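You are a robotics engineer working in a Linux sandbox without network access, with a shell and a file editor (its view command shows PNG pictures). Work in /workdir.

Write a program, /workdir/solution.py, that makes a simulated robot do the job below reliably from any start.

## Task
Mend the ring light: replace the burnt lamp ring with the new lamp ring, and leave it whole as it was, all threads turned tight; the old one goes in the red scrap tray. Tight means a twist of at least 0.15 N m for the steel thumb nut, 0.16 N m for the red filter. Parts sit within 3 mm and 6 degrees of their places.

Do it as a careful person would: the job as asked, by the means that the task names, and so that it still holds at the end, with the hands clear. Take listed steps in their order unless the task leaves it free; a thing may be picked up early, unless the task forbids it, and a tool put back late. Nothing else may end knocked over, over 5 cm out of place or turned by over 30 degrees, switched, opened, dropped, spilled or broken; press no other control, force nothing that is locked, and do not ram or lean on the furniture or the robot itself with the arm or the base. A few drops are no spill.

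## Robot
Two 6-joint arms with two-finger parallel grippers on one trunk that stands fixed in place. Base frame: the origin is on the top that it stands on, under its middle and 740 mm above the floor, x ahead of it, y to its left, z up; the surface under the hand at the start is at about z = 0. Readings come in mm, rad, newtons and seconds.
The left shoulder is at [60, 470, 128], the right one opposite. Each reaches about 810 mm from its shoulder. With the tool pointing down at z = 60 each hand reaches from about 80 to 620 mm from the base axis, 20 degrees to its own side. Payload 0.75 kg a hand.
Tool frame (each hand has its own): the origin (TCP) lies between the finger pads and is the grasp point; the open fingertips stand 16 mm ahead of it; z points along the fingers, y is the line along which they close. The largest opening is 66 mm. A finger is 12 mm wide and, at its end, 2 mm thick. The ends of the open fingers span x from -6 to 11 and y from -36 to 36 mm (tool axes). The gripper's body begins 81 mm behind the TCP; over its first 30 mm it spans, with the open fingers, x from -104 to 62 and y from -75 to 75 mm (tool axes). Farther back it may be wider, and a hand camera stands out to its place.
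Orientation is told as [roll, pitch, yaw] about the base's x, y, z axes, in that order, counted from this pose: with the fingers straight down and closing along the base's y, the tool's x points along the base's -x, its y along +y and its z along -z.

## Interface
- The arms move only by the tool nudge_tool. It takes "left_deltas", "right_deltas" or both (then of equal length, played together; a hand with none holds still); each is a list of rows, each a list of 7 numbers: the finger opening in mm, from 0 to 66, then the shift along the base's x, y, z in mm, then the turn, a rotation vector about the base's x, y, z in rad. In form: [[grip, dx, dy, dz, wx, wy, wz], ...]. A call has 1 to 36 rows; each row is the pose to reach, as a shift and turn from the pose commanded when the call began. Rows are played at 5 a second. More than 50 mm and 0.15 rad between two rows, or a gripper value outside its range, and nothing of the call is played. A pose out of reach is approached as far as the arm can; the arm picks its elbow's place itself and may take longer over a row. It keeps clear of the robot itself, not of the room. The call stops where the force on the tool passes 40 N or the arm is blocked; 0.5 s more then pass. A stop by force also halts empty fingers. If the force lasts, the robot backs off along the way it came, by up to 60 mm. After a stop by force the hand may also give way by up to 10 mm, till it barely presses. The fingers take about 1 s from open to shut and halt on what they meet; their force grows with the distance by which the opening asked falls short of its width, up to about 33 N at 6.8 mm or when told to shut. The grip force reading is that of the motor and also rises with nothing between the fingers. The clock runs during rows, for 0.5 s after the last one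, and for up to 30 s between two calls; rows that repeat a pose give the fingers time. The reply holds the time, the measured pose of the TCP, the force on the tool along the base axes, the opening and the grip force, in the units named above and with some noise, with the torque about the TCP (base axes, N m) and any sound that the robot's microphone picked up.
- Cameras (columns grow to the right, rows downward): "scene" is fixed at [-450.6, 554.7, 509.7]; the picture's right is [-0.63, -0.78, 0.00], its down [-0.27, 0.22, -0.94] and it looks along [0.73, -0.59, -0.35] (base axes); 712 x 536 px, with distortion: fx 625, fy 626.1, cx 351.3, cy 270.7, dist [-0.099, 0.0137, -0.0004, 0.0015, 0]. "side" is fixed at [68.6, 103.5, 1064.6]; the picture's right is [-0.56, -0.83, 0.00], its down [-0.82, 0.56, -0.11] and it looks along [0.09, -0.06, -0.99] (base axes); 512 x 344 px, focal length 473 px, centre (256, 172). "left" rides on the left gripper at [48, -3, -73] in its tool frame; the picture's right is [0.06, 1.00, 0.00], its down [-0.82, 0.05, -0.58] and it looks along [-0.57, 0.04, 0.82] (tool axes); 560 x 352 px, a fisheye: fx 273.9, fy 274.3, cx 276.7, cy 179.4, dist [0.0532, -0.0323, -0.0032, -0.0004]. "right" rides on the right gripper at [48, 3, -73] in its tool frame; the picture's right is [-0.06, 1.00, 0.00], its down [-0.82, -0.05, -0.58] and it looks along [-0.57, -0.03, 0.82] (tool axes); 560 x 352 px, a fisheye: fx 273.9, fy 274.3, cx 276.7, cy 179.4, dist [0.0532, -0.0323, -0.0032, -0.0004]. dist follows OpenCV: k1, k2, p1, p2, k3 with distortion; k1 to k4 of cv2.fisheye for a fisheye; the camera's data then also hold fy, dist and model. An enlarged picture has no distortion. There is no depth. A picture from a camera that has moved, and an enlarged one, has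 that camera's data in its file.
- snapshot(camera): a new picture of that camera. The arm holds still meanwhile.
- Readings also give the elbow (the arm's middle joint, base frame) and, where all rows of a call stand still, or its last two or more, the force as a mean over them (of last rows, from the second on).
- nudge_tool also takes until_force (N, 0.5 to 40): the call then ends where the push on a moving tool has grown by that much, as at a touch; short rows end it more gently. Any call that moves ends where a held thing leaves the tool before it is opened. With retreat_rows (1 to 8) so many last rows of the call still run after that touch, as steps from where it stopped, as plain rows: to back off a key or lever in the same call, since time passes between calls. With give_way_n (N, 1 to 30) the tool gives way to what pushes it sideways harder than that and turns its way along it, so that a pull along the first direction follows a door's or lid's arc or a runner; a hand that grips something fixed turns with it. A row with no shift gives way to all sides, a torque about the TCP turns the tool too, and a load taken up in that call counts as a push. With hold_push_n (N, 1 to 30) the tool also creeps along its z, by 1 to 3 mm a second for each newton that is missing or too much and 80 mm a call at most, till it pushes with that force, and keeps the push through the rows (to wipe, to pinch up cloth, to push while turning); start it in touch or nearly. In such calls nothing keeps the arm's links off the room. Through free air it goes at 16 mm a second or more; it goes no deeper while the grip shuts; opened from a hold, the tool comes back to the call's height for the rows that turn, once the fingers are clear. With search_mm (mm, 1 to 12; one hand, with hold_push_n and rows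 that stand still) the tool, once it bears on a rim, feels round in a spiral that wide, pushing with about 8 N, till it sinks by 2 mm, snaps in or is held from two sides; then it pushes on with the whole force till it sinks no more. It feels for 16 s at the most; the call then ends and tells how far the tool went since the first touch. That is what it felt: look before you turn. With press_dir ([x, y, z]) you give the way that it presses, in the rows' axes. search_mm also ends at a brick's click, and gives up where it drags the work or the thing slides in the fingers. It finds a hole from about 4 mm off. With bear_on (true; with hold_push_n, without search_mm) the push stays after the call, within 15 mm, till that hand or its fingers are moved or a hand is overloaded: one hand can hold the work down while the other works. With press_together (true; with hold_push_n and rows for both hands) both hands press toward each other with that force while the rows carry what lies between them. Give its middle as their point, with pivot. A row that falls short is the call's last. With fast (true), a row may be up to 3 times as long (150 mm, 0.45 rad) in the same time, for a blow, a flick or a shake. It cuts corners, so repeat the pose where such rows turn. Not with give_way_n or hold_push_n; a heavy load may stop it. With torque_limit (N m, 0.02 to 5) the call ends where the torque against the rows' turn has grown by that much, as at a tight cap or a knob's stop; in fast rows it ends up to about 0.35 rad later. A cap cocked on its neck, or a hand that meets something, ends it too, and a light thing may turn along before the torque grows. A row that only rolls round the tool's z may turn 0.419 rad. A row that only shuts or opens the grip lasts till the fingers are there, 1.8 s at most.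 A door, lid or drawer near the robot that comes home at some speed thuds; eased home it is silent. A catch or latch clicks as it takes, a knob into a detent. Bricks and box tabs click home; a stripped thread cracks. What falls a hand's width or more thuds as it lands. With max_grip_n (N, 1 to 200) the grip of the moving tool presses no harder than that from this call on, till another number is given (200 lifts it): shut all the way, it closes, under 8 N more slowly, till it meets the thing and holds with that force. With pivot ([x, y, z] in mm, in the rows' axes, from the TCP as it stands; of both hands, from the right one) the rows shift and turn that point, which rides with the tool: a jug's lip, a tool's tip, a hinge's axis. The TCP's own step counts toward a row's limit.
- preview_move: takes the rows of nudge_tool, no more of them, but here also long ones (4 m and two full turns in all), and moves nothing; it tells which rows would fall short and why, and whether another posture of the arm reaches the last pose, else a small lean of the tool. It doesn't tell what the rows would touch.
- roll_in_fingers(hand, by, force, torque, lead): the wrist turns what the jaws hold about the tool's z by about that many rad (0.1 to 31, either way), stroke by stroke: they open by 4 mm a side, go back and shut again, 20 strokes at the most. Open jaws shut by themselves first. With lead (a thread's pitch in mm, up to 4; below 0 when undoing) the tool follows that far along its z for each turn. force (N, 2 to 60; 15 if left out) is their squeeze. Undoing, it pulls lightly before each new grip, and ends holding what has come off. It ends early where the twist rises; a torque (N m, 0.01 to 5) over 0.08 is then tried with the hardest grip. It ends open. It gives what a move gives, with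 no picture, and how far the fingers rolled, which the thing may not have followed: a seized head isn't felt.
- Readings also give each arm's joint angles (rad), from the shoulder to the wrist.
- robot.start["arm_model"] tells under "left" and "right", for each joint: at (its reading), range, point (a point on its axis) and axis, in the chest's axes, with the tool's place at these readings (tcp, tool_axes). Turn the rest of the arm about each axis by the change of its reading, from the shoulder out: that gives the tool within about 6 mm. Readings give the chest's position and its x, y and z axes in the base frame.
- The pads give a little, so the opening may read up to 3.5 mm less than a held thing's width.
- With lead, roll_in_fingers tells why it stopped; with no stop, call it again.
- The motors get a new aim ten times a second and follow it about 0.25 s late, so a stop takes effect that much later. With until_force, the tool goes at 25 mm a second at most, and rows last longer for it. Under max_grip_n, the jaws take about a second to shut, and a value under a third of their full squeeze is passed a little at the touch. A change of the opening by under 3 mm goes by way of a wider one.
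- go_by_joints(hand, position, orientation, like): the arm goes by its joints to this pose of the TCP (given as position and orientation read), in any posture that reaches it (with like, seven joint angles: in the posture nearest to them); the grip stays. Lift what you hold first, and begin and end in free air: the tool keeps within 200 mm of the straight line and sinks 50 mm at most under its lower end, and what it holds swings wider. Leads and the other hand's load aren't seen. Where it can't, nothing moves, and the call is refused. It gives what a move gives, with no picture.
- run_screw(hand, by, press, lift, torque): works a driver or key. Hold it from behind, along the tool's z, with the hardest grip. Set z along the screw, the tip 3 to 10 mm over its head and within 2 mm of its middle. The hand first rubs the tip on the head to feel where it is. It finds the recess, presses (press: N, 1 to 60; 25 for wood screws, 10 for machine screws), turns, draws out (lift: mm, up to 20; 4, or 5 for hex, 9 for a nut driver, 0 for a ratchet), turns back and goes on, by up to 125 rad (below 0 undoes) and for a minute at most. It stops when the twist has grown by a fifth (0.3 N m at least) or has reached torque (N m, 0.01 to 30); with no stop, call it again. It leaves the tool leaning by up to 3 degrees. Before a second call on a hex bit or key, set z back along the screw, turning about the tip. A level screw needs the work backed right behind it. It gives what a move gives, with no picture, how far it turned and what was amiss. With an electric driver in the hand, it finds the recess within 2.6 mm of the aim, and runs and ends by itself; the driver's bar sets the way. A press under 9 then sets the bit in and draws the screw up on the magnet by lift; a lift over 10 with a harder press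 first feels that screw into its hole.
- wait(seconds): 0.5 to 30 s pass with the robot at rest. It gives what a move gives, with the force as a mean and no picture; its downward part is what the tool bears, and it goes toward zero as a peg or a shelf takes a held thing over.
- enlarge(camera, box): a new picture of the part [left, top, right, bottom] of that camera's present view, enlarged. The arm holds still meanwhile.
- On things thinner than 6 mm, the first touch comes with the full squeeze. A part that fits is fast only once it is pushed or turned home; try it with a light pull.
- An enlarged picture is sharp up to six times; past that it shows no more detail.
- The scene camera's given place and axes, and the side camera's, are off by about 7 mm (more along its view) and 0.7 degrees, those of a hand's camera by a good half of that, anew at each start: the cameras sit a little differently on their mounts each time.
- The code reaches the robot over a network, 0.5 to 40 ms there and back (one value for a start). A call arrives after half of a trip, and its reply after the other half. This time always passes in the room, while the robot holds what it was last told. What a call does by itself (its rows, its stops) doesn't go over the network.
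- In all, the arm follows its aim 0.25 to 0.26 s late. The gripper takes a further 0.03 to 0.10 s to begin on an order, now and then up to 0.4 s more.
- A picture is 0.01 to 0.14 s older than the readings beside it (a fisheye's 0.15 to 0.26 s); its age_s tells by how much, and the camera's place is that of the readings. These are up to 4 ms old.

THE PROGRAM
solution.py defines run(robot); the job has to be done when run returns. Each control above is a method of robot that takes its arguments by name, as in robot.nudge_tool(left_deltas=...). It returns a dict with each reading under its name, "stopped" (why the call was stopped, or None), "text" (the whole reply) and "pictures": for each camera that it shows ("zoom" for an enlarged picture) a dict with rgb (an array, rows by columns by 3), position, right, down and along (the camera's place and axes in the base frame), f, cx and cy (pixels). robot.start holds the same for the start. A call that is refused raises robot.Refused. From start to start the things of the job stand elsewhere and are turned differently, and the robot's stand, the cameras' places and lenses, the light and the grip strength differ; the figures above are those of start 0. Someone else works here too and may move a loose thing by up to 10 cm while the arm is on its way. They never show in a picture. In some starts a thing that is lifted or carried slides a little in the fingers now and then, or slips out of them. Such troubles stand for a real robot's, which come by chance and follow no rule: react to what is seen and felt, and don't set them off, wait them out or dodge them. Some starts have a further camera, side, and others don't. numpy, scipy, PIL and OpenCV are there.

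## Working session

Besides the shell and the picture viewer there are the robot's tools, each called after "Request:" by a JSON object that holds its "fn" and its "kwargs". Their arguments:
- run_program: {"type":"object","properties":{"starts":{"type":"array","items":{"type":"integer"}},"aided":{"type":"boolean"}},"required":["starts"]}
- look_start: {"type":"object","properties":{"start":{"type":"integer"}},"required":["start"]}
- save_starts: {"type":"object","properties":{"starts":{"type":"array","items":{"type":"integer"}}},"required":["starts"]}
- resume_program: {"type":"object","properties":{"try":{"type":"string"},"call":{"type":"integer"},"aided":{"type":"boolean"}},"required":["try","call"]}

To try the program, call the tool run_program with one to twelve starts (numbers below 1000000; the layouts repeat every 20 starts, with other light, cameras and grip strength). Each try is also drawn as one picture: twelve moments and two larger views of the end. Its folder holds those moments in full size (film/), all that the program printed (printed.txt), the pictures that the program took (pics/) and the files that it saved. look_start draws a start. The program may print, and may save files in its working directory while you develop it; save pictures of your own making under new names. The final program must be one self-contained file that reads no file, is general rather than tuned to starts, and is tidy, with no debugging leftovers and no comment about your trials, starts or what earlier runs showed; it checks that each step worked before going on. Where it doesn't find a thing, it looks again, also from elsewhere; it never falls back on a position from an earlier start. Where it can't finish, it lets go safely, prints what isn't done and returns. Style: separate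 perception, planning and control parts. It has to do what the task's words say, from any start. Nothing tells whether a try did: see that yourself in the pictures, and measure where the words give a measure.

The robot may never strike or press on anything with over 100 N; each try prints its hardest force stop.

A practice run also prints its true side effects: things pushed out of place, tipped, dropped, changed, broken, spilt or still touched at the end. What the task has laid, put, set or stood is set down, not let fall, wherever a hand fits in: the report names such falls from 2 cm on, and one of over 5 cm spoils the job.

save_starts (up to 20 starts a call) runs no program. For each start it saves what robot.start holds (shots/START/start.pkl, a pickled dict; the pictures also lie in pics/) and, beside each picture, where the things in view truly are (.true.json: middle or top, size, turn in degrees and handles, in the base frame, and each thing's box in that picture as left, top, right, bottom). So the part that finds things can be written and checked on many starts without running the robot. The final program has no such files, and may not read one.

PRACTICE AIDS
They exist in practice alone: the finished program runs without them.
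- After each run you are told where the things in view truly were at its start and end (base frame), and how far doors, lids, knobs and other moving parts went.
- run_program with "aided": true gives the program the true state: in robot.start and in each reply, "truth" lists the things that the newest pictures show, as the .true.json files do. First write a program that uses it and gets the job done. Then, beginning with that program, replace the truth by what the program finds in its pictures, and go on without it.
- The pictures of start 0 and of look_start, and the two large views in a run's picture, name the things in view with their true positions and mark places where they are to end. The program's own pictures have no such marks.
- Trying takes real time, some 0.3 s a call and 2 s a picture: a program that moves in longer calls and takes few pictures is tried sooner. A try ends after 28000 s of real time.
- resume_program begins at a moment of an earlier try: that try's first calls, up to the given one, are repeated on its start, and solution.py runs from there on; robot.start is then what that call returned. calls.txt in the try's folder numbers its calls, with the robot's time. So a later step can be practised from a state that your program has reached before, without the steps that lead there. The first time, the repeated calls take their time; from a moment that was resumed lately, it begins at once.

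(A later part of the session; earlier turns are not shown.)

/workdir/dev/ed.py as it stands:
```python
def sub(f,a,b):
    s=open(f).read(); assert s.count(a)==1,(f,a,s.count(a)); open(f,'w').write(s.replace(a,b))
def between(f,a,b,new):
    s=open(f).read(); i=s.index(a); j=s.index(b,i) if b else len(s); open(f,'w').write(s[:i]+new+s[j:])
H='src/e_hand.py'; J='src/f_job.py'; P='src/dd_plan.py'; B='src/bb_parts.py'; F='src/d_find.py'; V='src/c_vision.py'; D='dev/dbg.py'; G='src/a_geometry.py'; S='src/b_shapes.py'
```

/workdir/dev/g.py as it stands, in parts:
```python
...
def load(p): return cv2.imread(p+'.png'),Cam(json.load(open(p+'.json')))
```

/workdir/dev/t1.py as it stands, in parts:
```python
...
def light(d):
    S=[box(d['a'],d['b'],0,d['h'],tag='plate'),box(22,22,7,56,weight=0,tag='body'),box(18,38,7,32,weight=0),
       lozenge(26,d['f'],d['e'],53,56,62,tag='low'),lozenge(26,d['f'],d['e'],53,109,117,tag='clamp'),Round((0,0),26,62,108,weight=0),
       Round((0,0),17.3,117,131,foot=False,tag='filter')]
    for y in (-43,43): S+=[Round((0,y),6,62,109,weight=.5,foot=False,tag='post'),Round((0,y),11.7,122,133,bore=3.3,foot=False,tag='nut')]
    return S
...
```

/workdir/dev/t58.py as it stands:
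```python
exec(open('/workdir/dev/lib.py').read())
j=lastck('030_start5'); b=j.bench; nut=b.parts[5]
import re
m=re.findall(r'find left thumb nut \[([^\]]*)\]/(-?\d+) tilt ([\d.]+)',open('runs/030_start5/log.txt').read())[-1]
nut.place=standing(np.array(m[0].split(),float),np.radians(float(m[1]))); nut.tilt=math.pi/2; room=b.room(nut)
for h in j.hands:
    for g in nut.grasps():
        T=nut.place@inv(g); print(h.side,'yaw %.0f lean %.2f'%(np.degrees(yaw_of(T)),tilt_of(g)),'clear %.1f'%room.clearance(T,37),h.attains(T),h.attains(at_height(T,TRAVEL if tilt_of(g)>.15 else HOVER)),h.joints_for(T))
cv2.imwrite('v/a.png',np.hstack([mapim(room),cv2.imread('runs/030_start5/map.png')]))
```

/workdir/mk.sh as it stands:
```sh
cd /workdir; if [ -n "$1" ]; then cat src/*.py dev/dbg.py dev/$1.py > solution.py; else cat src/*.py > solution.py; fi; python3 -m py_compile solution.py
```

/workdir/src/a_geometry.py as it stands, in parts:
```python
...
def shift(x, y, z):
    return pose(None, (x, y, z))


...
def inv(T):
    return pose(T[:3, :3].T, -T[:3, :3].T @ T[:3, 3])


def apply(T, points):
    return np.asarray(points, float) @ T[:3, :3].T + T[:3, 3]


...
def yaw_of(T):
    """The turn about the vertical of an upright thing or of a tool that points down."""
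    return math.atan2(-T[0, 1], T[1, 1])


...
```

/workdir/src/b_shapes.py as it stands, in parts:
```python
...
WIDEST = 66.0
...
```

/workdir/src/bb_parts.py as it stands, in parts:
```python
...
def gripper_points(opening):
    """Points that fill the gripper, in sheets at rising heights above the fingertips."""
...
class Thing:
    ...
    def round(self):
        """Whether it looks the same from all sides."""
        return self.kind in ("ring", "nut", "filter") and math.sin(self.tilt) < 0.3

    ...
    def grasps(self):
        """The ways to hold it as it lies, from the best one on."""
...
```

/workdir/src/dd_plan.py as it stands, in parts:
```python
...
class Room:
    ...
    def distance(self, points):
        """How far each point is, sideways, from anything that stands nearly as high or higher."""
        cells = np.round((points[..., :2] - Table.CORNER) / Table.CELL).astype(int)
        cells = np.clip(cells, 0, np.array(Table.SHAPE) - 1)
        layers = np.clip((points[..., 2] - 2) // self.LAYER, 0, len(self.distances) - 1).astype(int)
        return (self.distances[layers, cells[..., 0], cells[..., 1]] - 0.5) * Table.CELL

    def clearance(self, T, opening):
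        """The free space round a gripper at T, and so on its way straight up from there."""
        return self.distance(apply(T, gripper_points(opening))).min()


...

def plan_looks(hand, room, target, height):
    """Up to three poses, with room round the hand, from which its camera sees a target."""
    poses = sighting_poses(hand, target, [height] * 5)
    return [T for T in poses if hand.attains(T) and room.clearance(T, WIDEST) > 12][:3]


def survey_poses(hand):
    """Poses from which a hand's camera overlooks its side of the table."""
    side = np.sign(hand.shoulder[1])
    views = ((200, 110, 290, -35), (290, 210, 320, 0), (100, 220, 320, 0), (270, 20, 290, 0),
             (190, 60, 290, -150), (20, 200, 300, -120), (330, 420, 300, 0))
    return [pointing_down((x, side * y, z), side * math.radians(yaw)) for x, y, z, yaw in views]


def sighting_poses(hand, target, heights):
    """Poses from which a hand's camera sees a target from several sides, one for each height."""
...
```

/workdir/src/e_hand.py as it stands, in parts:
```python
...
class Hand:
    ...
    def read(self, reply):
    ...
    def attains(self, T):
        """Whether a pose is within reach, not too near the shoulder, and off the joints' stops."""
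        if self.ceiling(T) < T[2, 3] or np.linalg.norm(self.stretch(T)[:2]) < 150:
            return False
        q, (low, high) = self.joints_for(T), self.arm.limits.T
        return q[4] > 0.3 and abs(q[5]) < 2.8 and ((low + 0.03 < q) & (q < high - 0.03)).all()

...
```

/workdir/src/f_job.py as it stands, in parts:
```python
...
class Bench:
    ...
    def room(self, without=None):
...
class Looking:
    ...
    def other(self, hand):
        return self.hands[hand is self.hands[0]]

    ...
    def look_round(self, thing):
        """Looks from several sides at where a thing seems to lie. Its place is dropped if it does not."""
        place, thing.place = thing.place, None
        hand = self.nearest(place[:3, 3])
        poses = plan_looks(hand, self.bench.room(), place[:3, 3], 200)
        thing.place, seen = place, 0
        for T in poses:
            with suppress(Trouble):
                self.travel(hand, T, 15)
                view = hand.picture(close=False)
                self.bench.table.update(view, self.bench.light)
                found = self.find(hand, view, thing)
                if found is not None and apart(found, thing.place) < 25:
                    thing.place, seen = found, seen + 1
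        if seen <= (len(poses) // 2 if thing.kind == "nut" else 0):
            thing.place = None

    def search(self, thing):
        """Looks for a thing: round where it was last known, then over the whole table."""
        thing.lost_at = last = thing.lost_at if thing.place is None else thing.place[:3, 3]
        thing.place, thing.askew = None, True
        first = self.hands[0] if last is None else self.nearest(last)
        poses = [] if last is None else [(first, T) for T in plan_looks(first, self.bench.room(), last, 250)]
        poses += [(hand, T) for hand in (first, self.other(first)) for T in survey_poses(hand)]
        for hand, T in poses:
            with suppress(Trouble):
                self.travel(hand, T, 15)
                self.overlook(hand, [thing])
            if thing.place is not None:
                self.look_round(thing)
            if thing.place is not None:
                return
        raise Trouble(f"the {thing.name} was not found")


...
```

```bash
cd /workdir; cat > dev/t59.py <<'E'
exec(open('/workdir/dev/t58.py').read())
print(b.light[:3,3],nut.place[:3,3],np.degrees(yaw_of(nut.place)))
for g in nut.grasps():
    T=nut.place@inv(g); Pn=gripper_points(37); d=room.distance(apply(T,Pn)); bad=d<2
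    print(bad.sum(),'tool',Pn[bad].min(0) if bad.any() else '',Pn[bad].max(0) if bad.any() else '','world',apply(T,Pn[bad]).min(0) if bad.any() else '',apply(T,Pn[bad]).max(0) if bad.any() else '')
E
python3 dev/t59.py; cat src/a_geometry.py
```

```text
left yaw -56 lean 0.60 clear -1.5 True False [ 0.91  0.98  0.8  -0.09  1.96 -0.08]
left yaw -56 lean 0.30 clear -1.5 True True [ 0.89  0.7   1.24 -0.05  1.5  -0.08]
left yaw -56 lean 0.00 clear -1.5 True True [ 0.87  0.49  1.58 -0.    1.07 -0.11]
left yaw 124 lean 0.00 clear -1.5 False False [ 0.87  0.47  1.61 -0.    1.06  3.03]
left yaw 124 lean 0.30 clear -1.5 False False [0.84 0.32 1.9  0.1  0.62 2.92]
left yaw 124 lean 0.60 clear -1.5 False False [0.8  0.25 2.15 0.74 0.21 2.28]
right yaw -56 lean 0.60 clear -1.5 False False [0.96 1.17 0.42 0.56 1.27 1.98]
right yaw -56 lean 0.30 clear -1.5 False False [1.04 1.2  0.28 0.25 1.47 2.15]
right yaw -56 lean 0.00 clear -1.5 False False [1.12 1.18 0.3  0.   1.62 2.22]
right yaw 124 lean 0.00 clear -1.5 False False [ 1.13  1.18  0.3   0.    1.62 -0.91]
right yaw 124 lean 0.30 clear -1.5 False False [ 1.2   1.18  0.32 -0.2   1.77 -0.86]
right yaw 124 lean 0.60 clear -1.5 False False [ 1.26  1.16  0.41 -0.37  1.88 -0.81]
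[263.86  86.02   0.  ] [353.7 137.7   0. ] 34.00000000000001
7 tool [-104.   50. -134.] [-88.67  77.   -79.  ] world [472.95  39.67  25.36] [512.7   60.46  70.76]
2 tool [ 29.6 -77.  -79. ] [ 37. -77. -79.] world [286.57  93.66 105.34] [290.53  99.52 107.53]
18 tool [  0. -77. -95.] [ 37.  -69.3 -79. ] world [270.85  92.16 101.5 ] [291.54 127.14 117.5 ]
22 tool [-37.   69.3 -95. ] [  7.4  77.  -79. ] world [267.5   90.99 101.5 ] [292.32 132.11 117.5 ]
25 tool [-22.2  69.3 -95. ] [ 29.6  77.  -79. ] world [258.89  95.62  90.03] [291.63 140.96 120.63]
21 tool [   0.    69.3 -112. ] [ 37.  77. -79.] world [258.26 113.51  84.09] [280.11 141.5  126.19]
"""Mend the ring light: take it apart, swap the lamp ring, and put it together again.

Lengths are in mm, angles in rad, poses are 4 x 4 matrices. The file has five parts: geometry,
the shapes of things, perception, planning, and control (one hand, then the job itself).
"""
import math
from contextlib import suppress
from dataclasses import dataclass, replace
from functools import lru_cache

import cv2
import numpy as np
from scipy import ndimage
from scipy.optimize import least_squares
from scipy.spatial import ConvexHull
from scipy.spatial.transform import Rotation

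# ======================================================================================
# Geometry
# ======================================================================================

DOWN = np.diag([-1.0, 1.0, -1.0])
UP = np.array([0.0, 0.0, 1.0])


class Trouble(Exception):
    """A step could not be done."""


def turn(vector):
    return cv2.Rodrigues(np.array(vector, float))[0]


def turn_vector(R):
    return Rotation.from_matrix(R).as_rotvec()


def pose(R=None, p=(0, 0, 0)):
    T = np.eye(4)
    T[:3, 3] = p
    if R is not None:
        T[:3, :3] = R
    return T


def shift(x, y, z):
    return pose(None, (x, y, z))


def standing(p, yaw=0.0):
    """The pose of a thing that stands upright at p."""
    return pose(turn([0, 0, yaw]), p)


def pointing_down(p, yaw):
    """The pose of a tool at p with its fingers straight down."""
    return pose(turn([0, 0, yaw]) @ DOWN, p)


def at_height(T, z):
    return shift(0, 0, z - T[2, 3]) @ T


def inv(T):
    return pose(T[:3, :3].T, -T[:3, :3].T @ T[:3, 3])


def apply(T, points):
    return np.asarray(points, float) @ T[:3, :3].T + T[:3, 3]


def twist(x, pivot=(0, 0, 0)):
    """The pose that turns by x[:3] about a pivot and shifts by x[3:]."""
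    R = turn(x[:3])
    return pose(R, pivot - R @ pivot + x[3:])


def gap(A, B, pivot=(0, 0, 0)):
    """The x for which B = A @ twist(x, pivot)."""
    E = inv(A) @ B
    return np.r_[turn_vector(E[:3, :3]), apply(E, pivot) - pivot]


def apart(A, B):
    """The distance between two poses, seen from above."""
    return np.linalg.norm((A - B)[:2, 3])


def spread(degrees, mm):
    """Standard deviations for the six parts of a twist."""
    return np.r_[np.radians(degrees) * np.ones(3), mm * np.ones(3)]


def wrap(angle, period=2 * math.pi):
    return (angle + period / 2) % period - period / 2


def yaw_of(T):
    """The turn about the vertical of an upright thing or of a tool that points down."""
    return math.atan2(-T[0, 1], T[1, 1])


def tilt_of(T):
    """The angle between the vertical and the z axis, whether that points up or down."""
    return math.acos(min(abs(T[2, 2]), 1))


def orthonormal(columns):
    u, _, vt = np.linalg.svd(np.array(columns, float).T)
    return u @ vt


def heading(angle):
    return np.array([math.cos(angle), math.sin(angle), 0.0])


class Kinematics:
    """One arm's six joints, as the robot describes them."""

    JOINTS = [0, 1, 3, 4, 5, 6]

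    def __init__(self, start, side):
        model = start["arm_model"][side]
        chest = pose(orthonormal(start["chest axes"]), start["chest position"])
        self.rest = np.array(model["at"])[self.JOINTS]
        self.limits = np.array(model["range"])[self.JOINTS]
        self.points = apply(chest, np.array(model["point"])[self.JOINTS])
        axes = np.array(model["axis"])[self.JOINTS] @ chest[:3, :3].T
        self.axes = axes / np.linalg.norm(axes, axis=1, keepdims=True)
        self.tool = chest @ pose(orthonormal(model["tool_axes"]), model["tcp"])
        self.shoulder, elbow, wrist = self.points[[1, 2, 4]]
        self.span = np.linalg.norm(elbow - self.shoulder) + np.linalg.norm(wrist - elbow)
        self.hand_length = np.linalg.norm(self.tool[:3, 3] - wrist)
        self.clockwise = np.eye(6)[5] * np.sign(self.axes[5] @ self.tool[:3, 2])

    def chain(self, q):
        T, axes, points = np.eye(4), [], []
        for axis, point, angle in zip(self.axes, self.points, q - self.rest):
            axes.append(T[:3, :3] @ axis)
            points.append(apply(T, point))
            R = turn(axis * angle)
            T = T @ pose(R, point - R @ point)
        return T @ self.tool, np.array(axes), np.array(points)

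    def forward(self, q):
        return self.chain(q)[0]

    def lever(self, q):
        """How far the wrist stands out from the shoulder, seen from above."""
        return np.linalg.norm((self.chain(q)[2][4] - self.shoulder)[:2])

    def inverse(self, T, q):
        """The joint angles near q that bring the tool to T, or as near to it as the arm gets."""
        q = np.array(q, float)
        for _ in range(25):
            F, axes, points = self.chain(q)
            J = np.r_[axes.T * 200, np.cross(axes, F[:3, 3] - points).T]
            error = np.r_[turn_vector(T[:3, :3] @ F[:3, :3].T) * 200, T[:3, 3] - F[:3, 3]]
            step = np.linalg.solve(J.T @ J + 4 * np.eye(6), J.T @ error)
            q += step * min(1, 0.3 / max(abs(step).max(), 1e-9))
            if abs(step).max() < 2e-5:
                break
        return q
```

```bash
cd /workdir; ls runs/030_start1 | head -20; ls runs/030_start1/film | head -20; python3 - <<'E'
import json,glob
for s in range(20):
    f=sorted(glob.glob(f'shots/{s}/pics/*scene*.true.json'))
    if not f: continue
    t=json.load(open(f[0]))
    if s==0: print(t if len(str(t))<3000 else str(t)[:3000])
    break
E
```

```text
calls.txt
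ck_1062.pkl
ck_117.pkl
ck_1356.pkl
ck_34.pkl
ck_452.pkl
ck_748.pkl
drv.pkl
film
film.png
log.pkl
log.txt
map.png
pics
printed.txt
solution.py
00_0s.png
01_62s.png
02_110s.png
03_210s.png
04_325s.png
05_501s.png
06_734s.png
07_915s.png
08_1130s.png
09_1469s.png
10_1806s.png
11_2196s.png
{'time_s': 0.0, 'things': [{'name': 'lamp ring', 'centre': [128.0, 112.0, 7.0], 'size': [52.0, 52.0, 14.0], 'yaw': 10.0, 'tilt': 0, 'foot_top_z': [0.0, 14.0], 'box': [325, 411, 363, 440]}, {'name': 'reflector ring', 'centre': [260.0, 80.0, 82.0], 'size': [52.0, 52.0, 12.0], 'yaw': -90.0, 'tilt': 0, 'foot_top_z': [76.0, 88.0], 'box': [289, 334, 323, 346]}, {'name': 'diffuser ring', 'centre': [260.0, 80.0, 93.0], 'size': [52.0, 52.0, 10.0], 'yaw': -90.0, 'tilt': 0, 'foot_top_z': [88.0, 98.0], 'box': [289, 327, 323, 340]}, {'name': 'polariser ring', 'centre': [260.0, 80.0, 103.0], 'size': [52.0, 52.0, 10.0], 'yaw': -90.0, 'tilt': 0, 'foot_top_z': [98.0, 108.0], 'box': [291, 323, 323, 334]}, {'name': 'lamp clamp', 'centre': [260.0, 80.0, 113.0], 'size': [106.0, 52.0, 8.0], 'yaw': -90.0, 'tilt': 0, 'foot_top_z': [109.0, 117.0], 'box': [271, 304, 338, 332]}, {'name': 'steel thumb nut', 'centre': [260.0, 123.0, 125.0], 'size': [24.0, 24.0, 16.0], 'yaw': -90.0, 'tilt': 0, 'foot_top_z': [117.0, 133.0], 'box': [272, 309, 289, 324]}, {'name': 'steel thumb nut', 'centre': [260.0, 37.0, 125.0], 'size': [24.0, 24.0, 16.0], 'yaw': -90.0, 'tilt': 0, 'foot_top_z': [117.0, 133.0], 'box': [320, 294, 337, 309]}, {'name': 'red filter', 'centre': [260.0, 80.0, 124.0], 'size': [35.0, 35.0, 14.0], 'yaw': -90.0, 'tilt': 0, 'foot_top_z': [117.0, 131.0], 'box': [293, 301, 317, 319]}, {'name': 'burnt lamp ring', 'centre': [260.0, 80.0, 69.0], 'size': [52.0, 52.0, 14.0], 'yaw': -90.0, 'tilt': 0, 'foot_top_z': [62.0, 76.0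], 'box': [289, 340, 324, 355]}, {'name': 'red scrap tray', 'top': [230.0, -220.0, 4.0], 'size': [110.0, 90.0], 'yaw': -90.0}, {'name': 'ring light leaflet', 'centre': [505.0, 198.0, 133.0], 'size': [420.0, 193.0, 265.0], 'yaw': -80.0, 'tilt': 0, 'foot_top_z': [0.0, 265.0], 'box': [63, 172, 292, 417]}, {'name': 'scrap tray', 'centre': [230.0, -220.0, 14.0], 'size': [120.0, 100.0, 28.0], 'yaw': -90.0, 'tilt': 0, 'foot_top_z': [0.0, 28.0], 'box': [413, 303, 488, 353]}]}
```

View /workdir/start0/pics/000_scene.png

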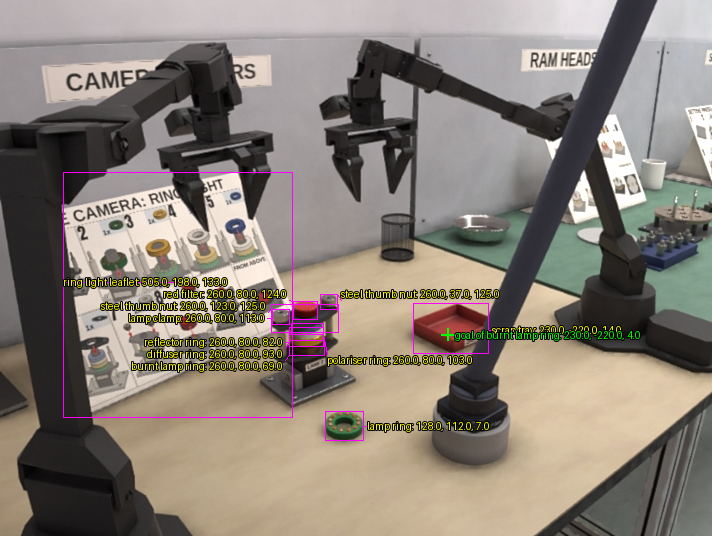

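```bash
cd /workdir; python3 - <<'E'
import json,glob,numpy as np
for s in range(20):
    T={}
    for f in sorted(glob.glob(f'shots/{s}/pics/*.true.json')):
        for t in json.load(open(f))['things']: T[t['name']]=t
    L=T['reflector ring']; f=T['ring light leaflet']; c=np.array(f['centre'][:2]); a=np.radians(f['yaw']); u=np.array([np.cos(a),np.sin(a)]); v=np.array([-u[1],u[0]])
    if v[0]<0: v=-v
    w,d=f['size'][:2]; feet=[c-v*d/2+k*u*w/2 for k in(-1,1)]
    l=np.array(L['centre'][:2])
    print(s,'light',l,L['yaw'],'leaf',f['yaw'],f['size'],'feet',np.round(feet[0]-l),np.round(feet[1]-l),'dist %.0f'%((c-v*d/2-l)@v),'tray',np.round(np.array(T['scrap tray']['centre'][:2])-l) if 'scrap tray' in T else None,'new',np.round(np.array(T['lamp ring']['centre'][:2])-l) if 'lamp ring' in T else None, [k for k in T if k not in('reflector ring','diffuser ring','polariser ring','lamp clamp','steel thumb nut','red filter','burnt lamp ring','red scrap tray','ring light leaflet','scrap tray','lamp ring')])
E
```

```text
0 light [260.  80.] -90.0 leaf -80.0 [420.0, 193.0, 265.0] feet [113. 308.] [ 186. -106.] dist 165 tray [ -30. -300.] new [-132.   32.] []
1 light [260.  30.] -90.0 leaf -97.0 [420.0, 193.0, 265.0] feet [113. 250.] [  62. -167.] dist 81 tray [ -30. -300.] new [ -34. -176.] []
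2 light [310.  30.] -90.0 leaf -95.0 [420.0, 193.0, 265.0] feet [213. 257.] [ 177. -162.] dist 190 tray [  29. -160.] new [-148.   63.] []
3 light [310.  30.] -90.0 leaf -93.0 [420.0, 193.0, 265.0] feet [178. 124.] [ 156. -296.] dist 171 tray [ -30. -300.] new [-157. -143.] []
4 light [260.  80.] -90.0 leaf -94.0 [420.0, 193.0, 265.0] feet [165. 138.] [ 136. -281.] dist 155 tray [ -30. -300.] new [77. 69.] []
5 light [260.  80.] -90.0 leaf -78.0 [420.0, 193.0, 265.0] feet [109. 301.] [ 196. -109.] dist 169 tray [ -30. -300.] new [  32. -124.] []
6 light [260.  80.] -90.0 leaf -85.0 [420.0, 193.0, 265.0] feet [103. 188.] [ 139. -231.] dist 119 tray [ -30. -300.] new [-83. -66.] []
7 light [360.  30.] -90.0 leaf -103.0 [420.0, 193.0, 265.0] feet [138. 170.] [  44. -239.] dist 96 tray [-101.  -28.] new [ -37. -148.] []
8 light [360. -20.] -90.0 leaf -94.0 [420.0, 193.0, 265.0] feet [177. 251.] [ 148. -168.] dist 159 tray [ -30. -300.] new [ -81. -181.] []
9 light [360.  80.] -90.0 leaf -86.0 [420.0, 193.0, 265.0] feet [182. 274.] [ 211. -145.] dist 201 tray [  43. -151.] new [-146.  -64.] []
10 light [210.  80.] -90.0 leaf -84.0 [420.0, 193.0, 265.0] feet [155. 309.] [ 199. -109.] dist 187 tray [  36. -136.] new [-129. -155.] []
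11 light [360.  80.] -90.0 leaf -89.0 [420.0, 193.0, 265.0] feet [147. 276.] [ 154. -144.] dist 152 tray [-113.   -6.] new [-160. -293.] []
12 light [260.  80.] -90.0 leaf -87.0 [420.0, 193.0, 265.0] feet [162. 238.] [ 184. -182.] dist 174 tray [ -30. -300.] new [  37. -148.] []
13 light [260. -20.] -90.0 leaf -96.0 [420.0, 193.0, 265.0] feet [199. 216.] [ 155. -202.] dist 175 tray [ -44. -207.] new [  99. -158.] ['notebook']
14 light [310.  80.] -90.0 leaf -85.0 [420.0, 193.0, 265.0] feet [159. 109.] [ 195. -310.] dist 167 tray [  52. -144.] new [-221. -174.] []
15 light [210.  30.] -90.0 leaf -87.0 [420.0, 193.0, 265.0] feet [ 83. 140.] [ 105. -280.] dist 90 tray [ -30. -300.] new [-136.  110.] []
16 light [260.  30.] -90.0 leaf -81.0 [420.0, 193.0, 265.0] feet [ 77. 208.] [ 143. -207.] dist 108 tray [ -30. -300.] new [ -48. -131.] []
17 light [260.  80.] -90.0 leaf -89.0 [420.0, 193.0, 265.0] feet [165. 131.] [ 172. -289.] dist 167 tray [  15. -160.] new [-118. -208.] []
18 light [210.  80.] -90.0 leaf -92.0 [420.0, 193.0, 265.0] feet [143. 240.] [ 128. -180.] dist 134 tray None new [-103.   94.] ['notebook', 'pen pot', 'steel parts dish']
19 light [210.  80.] -90.0 leaf -92.0 [420.0, 193.0, 265.0] feet [123. 198.] [ 108. -222.] dist 116 tray [ -30. -300.] new [-50. 127.] []
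```

```bash
cd /workdir; python3 - <<'E'
exec(open('dev/ed.py').read())
between(P,'def plan_looks(','def survey_poses','''def plan_looks(hand, room, light, target, height):
    """Up to three poses, with room round the hand, from which its camera sees a target.

    What lies far behind the light is looked at from in front, as something may lean over it.
    """
    poses = sighting_poses(hand, target, [height] * 5)
    poses = [shift(min(0, light[0, 3] + 120 - T[0, 3]), 0, 0) @ T for T in poses]
    return [T for T in poses if hand.attains(T) and room.clearance(T, WIDEST) > 12][:3]


''')
sub(J,'plan_looks(hand, self.bench.room(), place[:3, 3], 200)','plan_looks(hand, self.bench.room(), self.bench.light, place[:3, 3], 200)')
sub(J,'''        poses = [] if last is None else [(first, T) for T in plan_looks(first, self.bench.room(), last, 250)]
        poses += [(hand, T) for hand in (first, self.other(first)) for T in survey_poses(hand)]
''','''        close = [] if last is None else plan_looks(first, self.bench.room(), self.bench.light, last, 250)
        poses = [(first, T) for T in close]
        poses += [(hand, T) for hand in (first, self.other(first)) for T in survey_poses(hand)]
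''')
E
grep -n "plan_looks" dev/dbg.py src/*.py; sh mk.sh full && echo built; cat dev/sum.py; cat dev/dbg.py
```

```text
src/dd_plan.py:173:def plan_looks(hand, room, light, target, height):
src/f_job.py:199:        poses = plan_looks(hand, self.bench.room(), self.bench.light, place[:3, 3], 200)
src/f_job.py:217:        close = [] if last is None else plan_looks(first, self.bench.room(), self.bench.light, last, 250)
built
import sys,re
for f in sys.argv[1:]:
    L=open(f+'/log.txt').read().split('\n')
    print(f,[l.split()[0]+':'+' '.join(l.split()[2:])[:70] for l in L if re.search(r' ! |STOPPED|TEXT|Traceback|Error',l) and 'commanded pose' not in l or 'STOPPED' in l][:14])


# ---------------- debugging hooks (development only)
import os, pickle, traceback, functools, time
np.set_printoptions(precision=1,suppress=True,linewidth=190)
TXT=open('log.txt','w'); LAST={'t':0}; LOG=[]; DEPTH=[0]; CALLS=[0]
def say(*a): print('%4d %4.0f'%(CALLS[0],LAST['t']),' '*DEPTH[0],*a,file=TXT,flush=True)
def truth(name): return [(t.get('centre'),t['yaw'],t.get('tilt')) for t in LAST.get('truth',[]) if t['name']==name]
def tname(p): return 'steel thumb nut' if p.kind=='nut' else {'new lamp ring':'lamp ring'}.get(p.name,p.name)
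class Spy:
    def __init__(s,r): s.r=r; s.start=r.start; s.Refused=r.Refused; LAST.update(r.start)
    def __getattr__(s,n):
        def f(**k):
            r=getattr(s.r,n)(**k); CALLS[0]+=1; LAST.update(r)
            if r.get('stopped'): say('STOPPED',r['stopped'][:90],r['left_contact_force'],r['right_contact_force'],r['left_position'],r['right_position'])
            for l in r['text'].split('\n'):
                if l and not l.startswith(('t:','left_','right_','chest','stopped','stops so far')) and n not in('enlarge','snapshot') and 'joints allow' not in l: say('TEXT',l[:260])
            return r
        return f
def brief(a):
    if isinstance(a,Grasp): return brief(a.tool)+'/lean %.2f'%tilt_of(a.grip)
    if isinstance(a,set): a=list(a)
    if isinstance(a,Thing): return a.name
    if isinstance(a,Hand): return a.side
    if isinstance(a,np.ndarray) and a.shape==(4,4): return '%s/%.0f'%(a[:3,3],np.degrees(yaw_of(a)))
    if isinstance(a,Fit): return 'fit%.2f'%a.score
    if isinstance(a,(list,tuple)): return '['+' '.join(map(brief,a))+']'
    if isinstance(a,View): return 'view'
    if isinstance(a,float): return '%.2f'%a
    return str(a)
def trace(cls,name,after=None,head=True):
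    f=getattr(cls,name)
    def g(self,*a,**k):
        if head: say('>',name,*map(brief,a)); DEPTH[0]+=1
        try: r=f(self,*a,**k)
        except Trouble as e:
            if head: DEPTH[0]-=1
            if not getattr(e,'told',0): say('!',name,e); e.told=1
            raise
        except Exception as e:
            if head: DEPTH[0]-=1
            if not getattr(e,'told',0): say('!! EXC',traceback.format_exc()[-1200:]); print('EXC',repr(e)); e.told=1
            raise
        if head: DEPTH[0]-=1
        if after: after(self,r,*a,**k)
        return r
    setattr(cls,name,g)
def state(h): return '%s yaw %.0f w %.1f F %s tw %.2f'%(h.position,np.degrees(yaw_of(h.tool)),h.width,h.force,h.twist_felt())
for n in 'survey seek_light calibrate search pick_up fetch park scrap approach unscrew take_off set_on screw_down put_on clear_hands locate verify inspect find_on_light turn_over clear_away'.split():
    if hasattr(Job,n): trace(Job,n)
def _pic(h,v,close=True,about=None):
    v.n=CALLS[0]; LOG.append(dict(n=v.n,side=h.side,f=v.focal,c=v.centre,model=v.model,dist=v.dist,cam=v.camera,M=h.calibration.mount,width=h.width,table=v.table,load=h.load and h.load.name,grip=h.grip,truth=LAST.get('truth'),light=JOB[0].bench.light,mounted=[p.name for p in JOB[0].bench.mounted]))
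    LAST['cam']=v.camera; LAST['view']=v
trace(Hand,'picture',_pic,False)
_add=Calibration.add_sighting
def _a(c,q,fit,place):
    g=gap(inv(c.tool(q)@c.mount)@place,fit.T,c.PIVOT); _add(c,q,fit,place); LOG[-1]['T']=fit.T; say('sight %.2f'%fit.score,g*[57,57,57,1,1,1])
Calibration.add_sighting=_a
trace(Job,'check_grip',lambda j,r,h,v:say('grip',gap(h.load.grasp(),h.grip,(0,0,h.load.hold))*[57,57,57,1,1,1],'w',h.width,'at',(h.tool@h.grip)[:3,3],truth(tname(h.load)) or ''),False)
trace(Job,'find',lambda j,r,h,v,t:say('find',t.name,brief(r),'tilt %.2f'%t.tilt if t.askew else '',truth(tname(t)) or ''),False)
_fw=fit_ways
def fit_ways(v,p):
    e,pl=_fw(v,p); k=e.argmax(); LOG[-1]['spot']=p; say('  ways',p[:2].round(),'e%.0f'%e[k],'t%.1f'%NUT_WAYS[k][0],brief(pl.get(k))); return e,pl
trace(Job,'travel',lambda j,r,h,g,*a:say('travel',h.side,brief(g),h.miss(g)[0],'lean %.2f'%tilt_of(g) if tilt_of(g)>.1 else ''),False)
trace(Job,'lower_to',lambda j,r,h,g:say('lower_to',brief(g),r),False)
trace(Hand,'settle',lambda h,r,g,w=.6,**k:w<1.3 and say('settle',w,r,h.miss(g)[0]),False)
TW=[]; DRV=[]
_play=Hand.play
def _p(h,steps):
    m0=h.motors.copy(); sag=h.sag-2*h.LOADING*(h.arm.lever(steps[-1][0])-200); _play(h,steps); DRV.append((CALLS[0],h.side,m0,np.array([s[0] for s in steps[-3:]]),len(steps),sag,h.motors.copy(),bool(h.load),h.force.copy()))
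Hand.play=_p
def padx(h):
    b=JOB[0].bench; p=min(b.parts[5:],key=lambda p:apart(h.tool,b.seat(p))); return (inv(h.tool)@b.seat(p))[0,3]
def onl(p): return [(t[0][2],t[1],t[2]) for t in truth(tname(p)) if t[0][2]>60 and (p.kind!='nut' or (t[0][1]>min(u[0][1] for u in truth('lamp clamp') or [t]))==(p.seat[1]>0))] or ''
_fol=find_on_light
def find_on_light(v,p,*a):
    r=_fol(v,p,*a); say('lift',p.name,brief(r),onl(p),' '.join(TW)); TW.clear(); LOG[-1]['part']=(p.name,p.lift,r); return r
trace(Job,'tighten',lambda j,r,h,p,y:(say('tighten',r,' '.join(TW),onl(p)),TW.clear()),False)
trace(Hand,'roll',lambda h,r,a,o,**k:o==0 and (TW.append('%.2f/%.0f'%(h.twist_felt(),padx(h))) if 0<a<.31 else say('roll %.2f'%a,state(h))),False)
trace(Job,'wind_back',lambda j,r,h,p,a:(say('back %.1f'%apart(h.tool,j.bench.seat(p)),'count %.2f'%p.lift,' '.join(TW)),TW.clear()),False)
trace(Hand,'jaws',lambda h,r,o:TW and TW.append('open/%.0f'%padx(h)),False)
trace(Hand,'touch_down',lambda h,r,g:say('touch',r,'%.1f'%-h.miss(g)[0][2],h.force),False)
trace(Hand,'pulls_free',lambda h,r,z:(r or h.force[2]>-11) and say('pull',r,'%.1f'%(h.position[2]-z),h.force),False)
trace(Hand,'move',lambda h,r,*g,**k:k.get('learn',1) or say('push',h.miss(g[-1])[0],state(h)),False)
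class _P(pickle.Pickler):
    def persistent_id(s,o):
        if isinstance(o,Spy): return 'robot'
        if isinstance(o,type) and o.__module__==__name__: return o.__name__
def checkpoint(j):
    _P(open('ck_%d.pkl'%CALLS[0],'wb')).dump(j)
def restore(path,robot):
    class U(pickle.Unpickler):
        def persistent_load(s,n): return robot if n=='robot' else globals()[n]
    j=U(open(path,'rb')).load(); JOB[0]=j; CALLS[0]=int(path.split('_')[-1][:-4]); return j
def _ck(name):
    f=getattr(Job,name)
    def g(s,*a): checkpoint(s); return f(s,*a)
    setattr(Job,name,g)
for n in('dismantle','discard','put_on','locate'):
    if hasattr(Job,n): _ck(n)
JOB=[None]; _init=Job.__init__
def _i(s,r): JOB[0]=s; _init(s,r)
Job.__init__=_i
_run=run
def debug(main,robot):
    t=time.process_time()
    try: main(Spy(robot))
    except Exception as e: say(repr(e) if isinstance(e,Trouble) else traceback.format_exc()[-1500:]); print('CRASH',repr(e))
    finally:
        say('cpu',time.process_time()-t); pickle.dump(LOG,open('log.pkl','wb')); pickle.dump(DRV,open('drv.pkl','wb'))
        try:
            H=JOB[0].bench.room().heights; cv2.imwrite('map.png',cv2.resize(np.uint8(np.clip((H>0)*60+H*1.3,0,255))[::-1,::-1],None,fx=2,fy=2))
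        except Exception as e: say(e)
```

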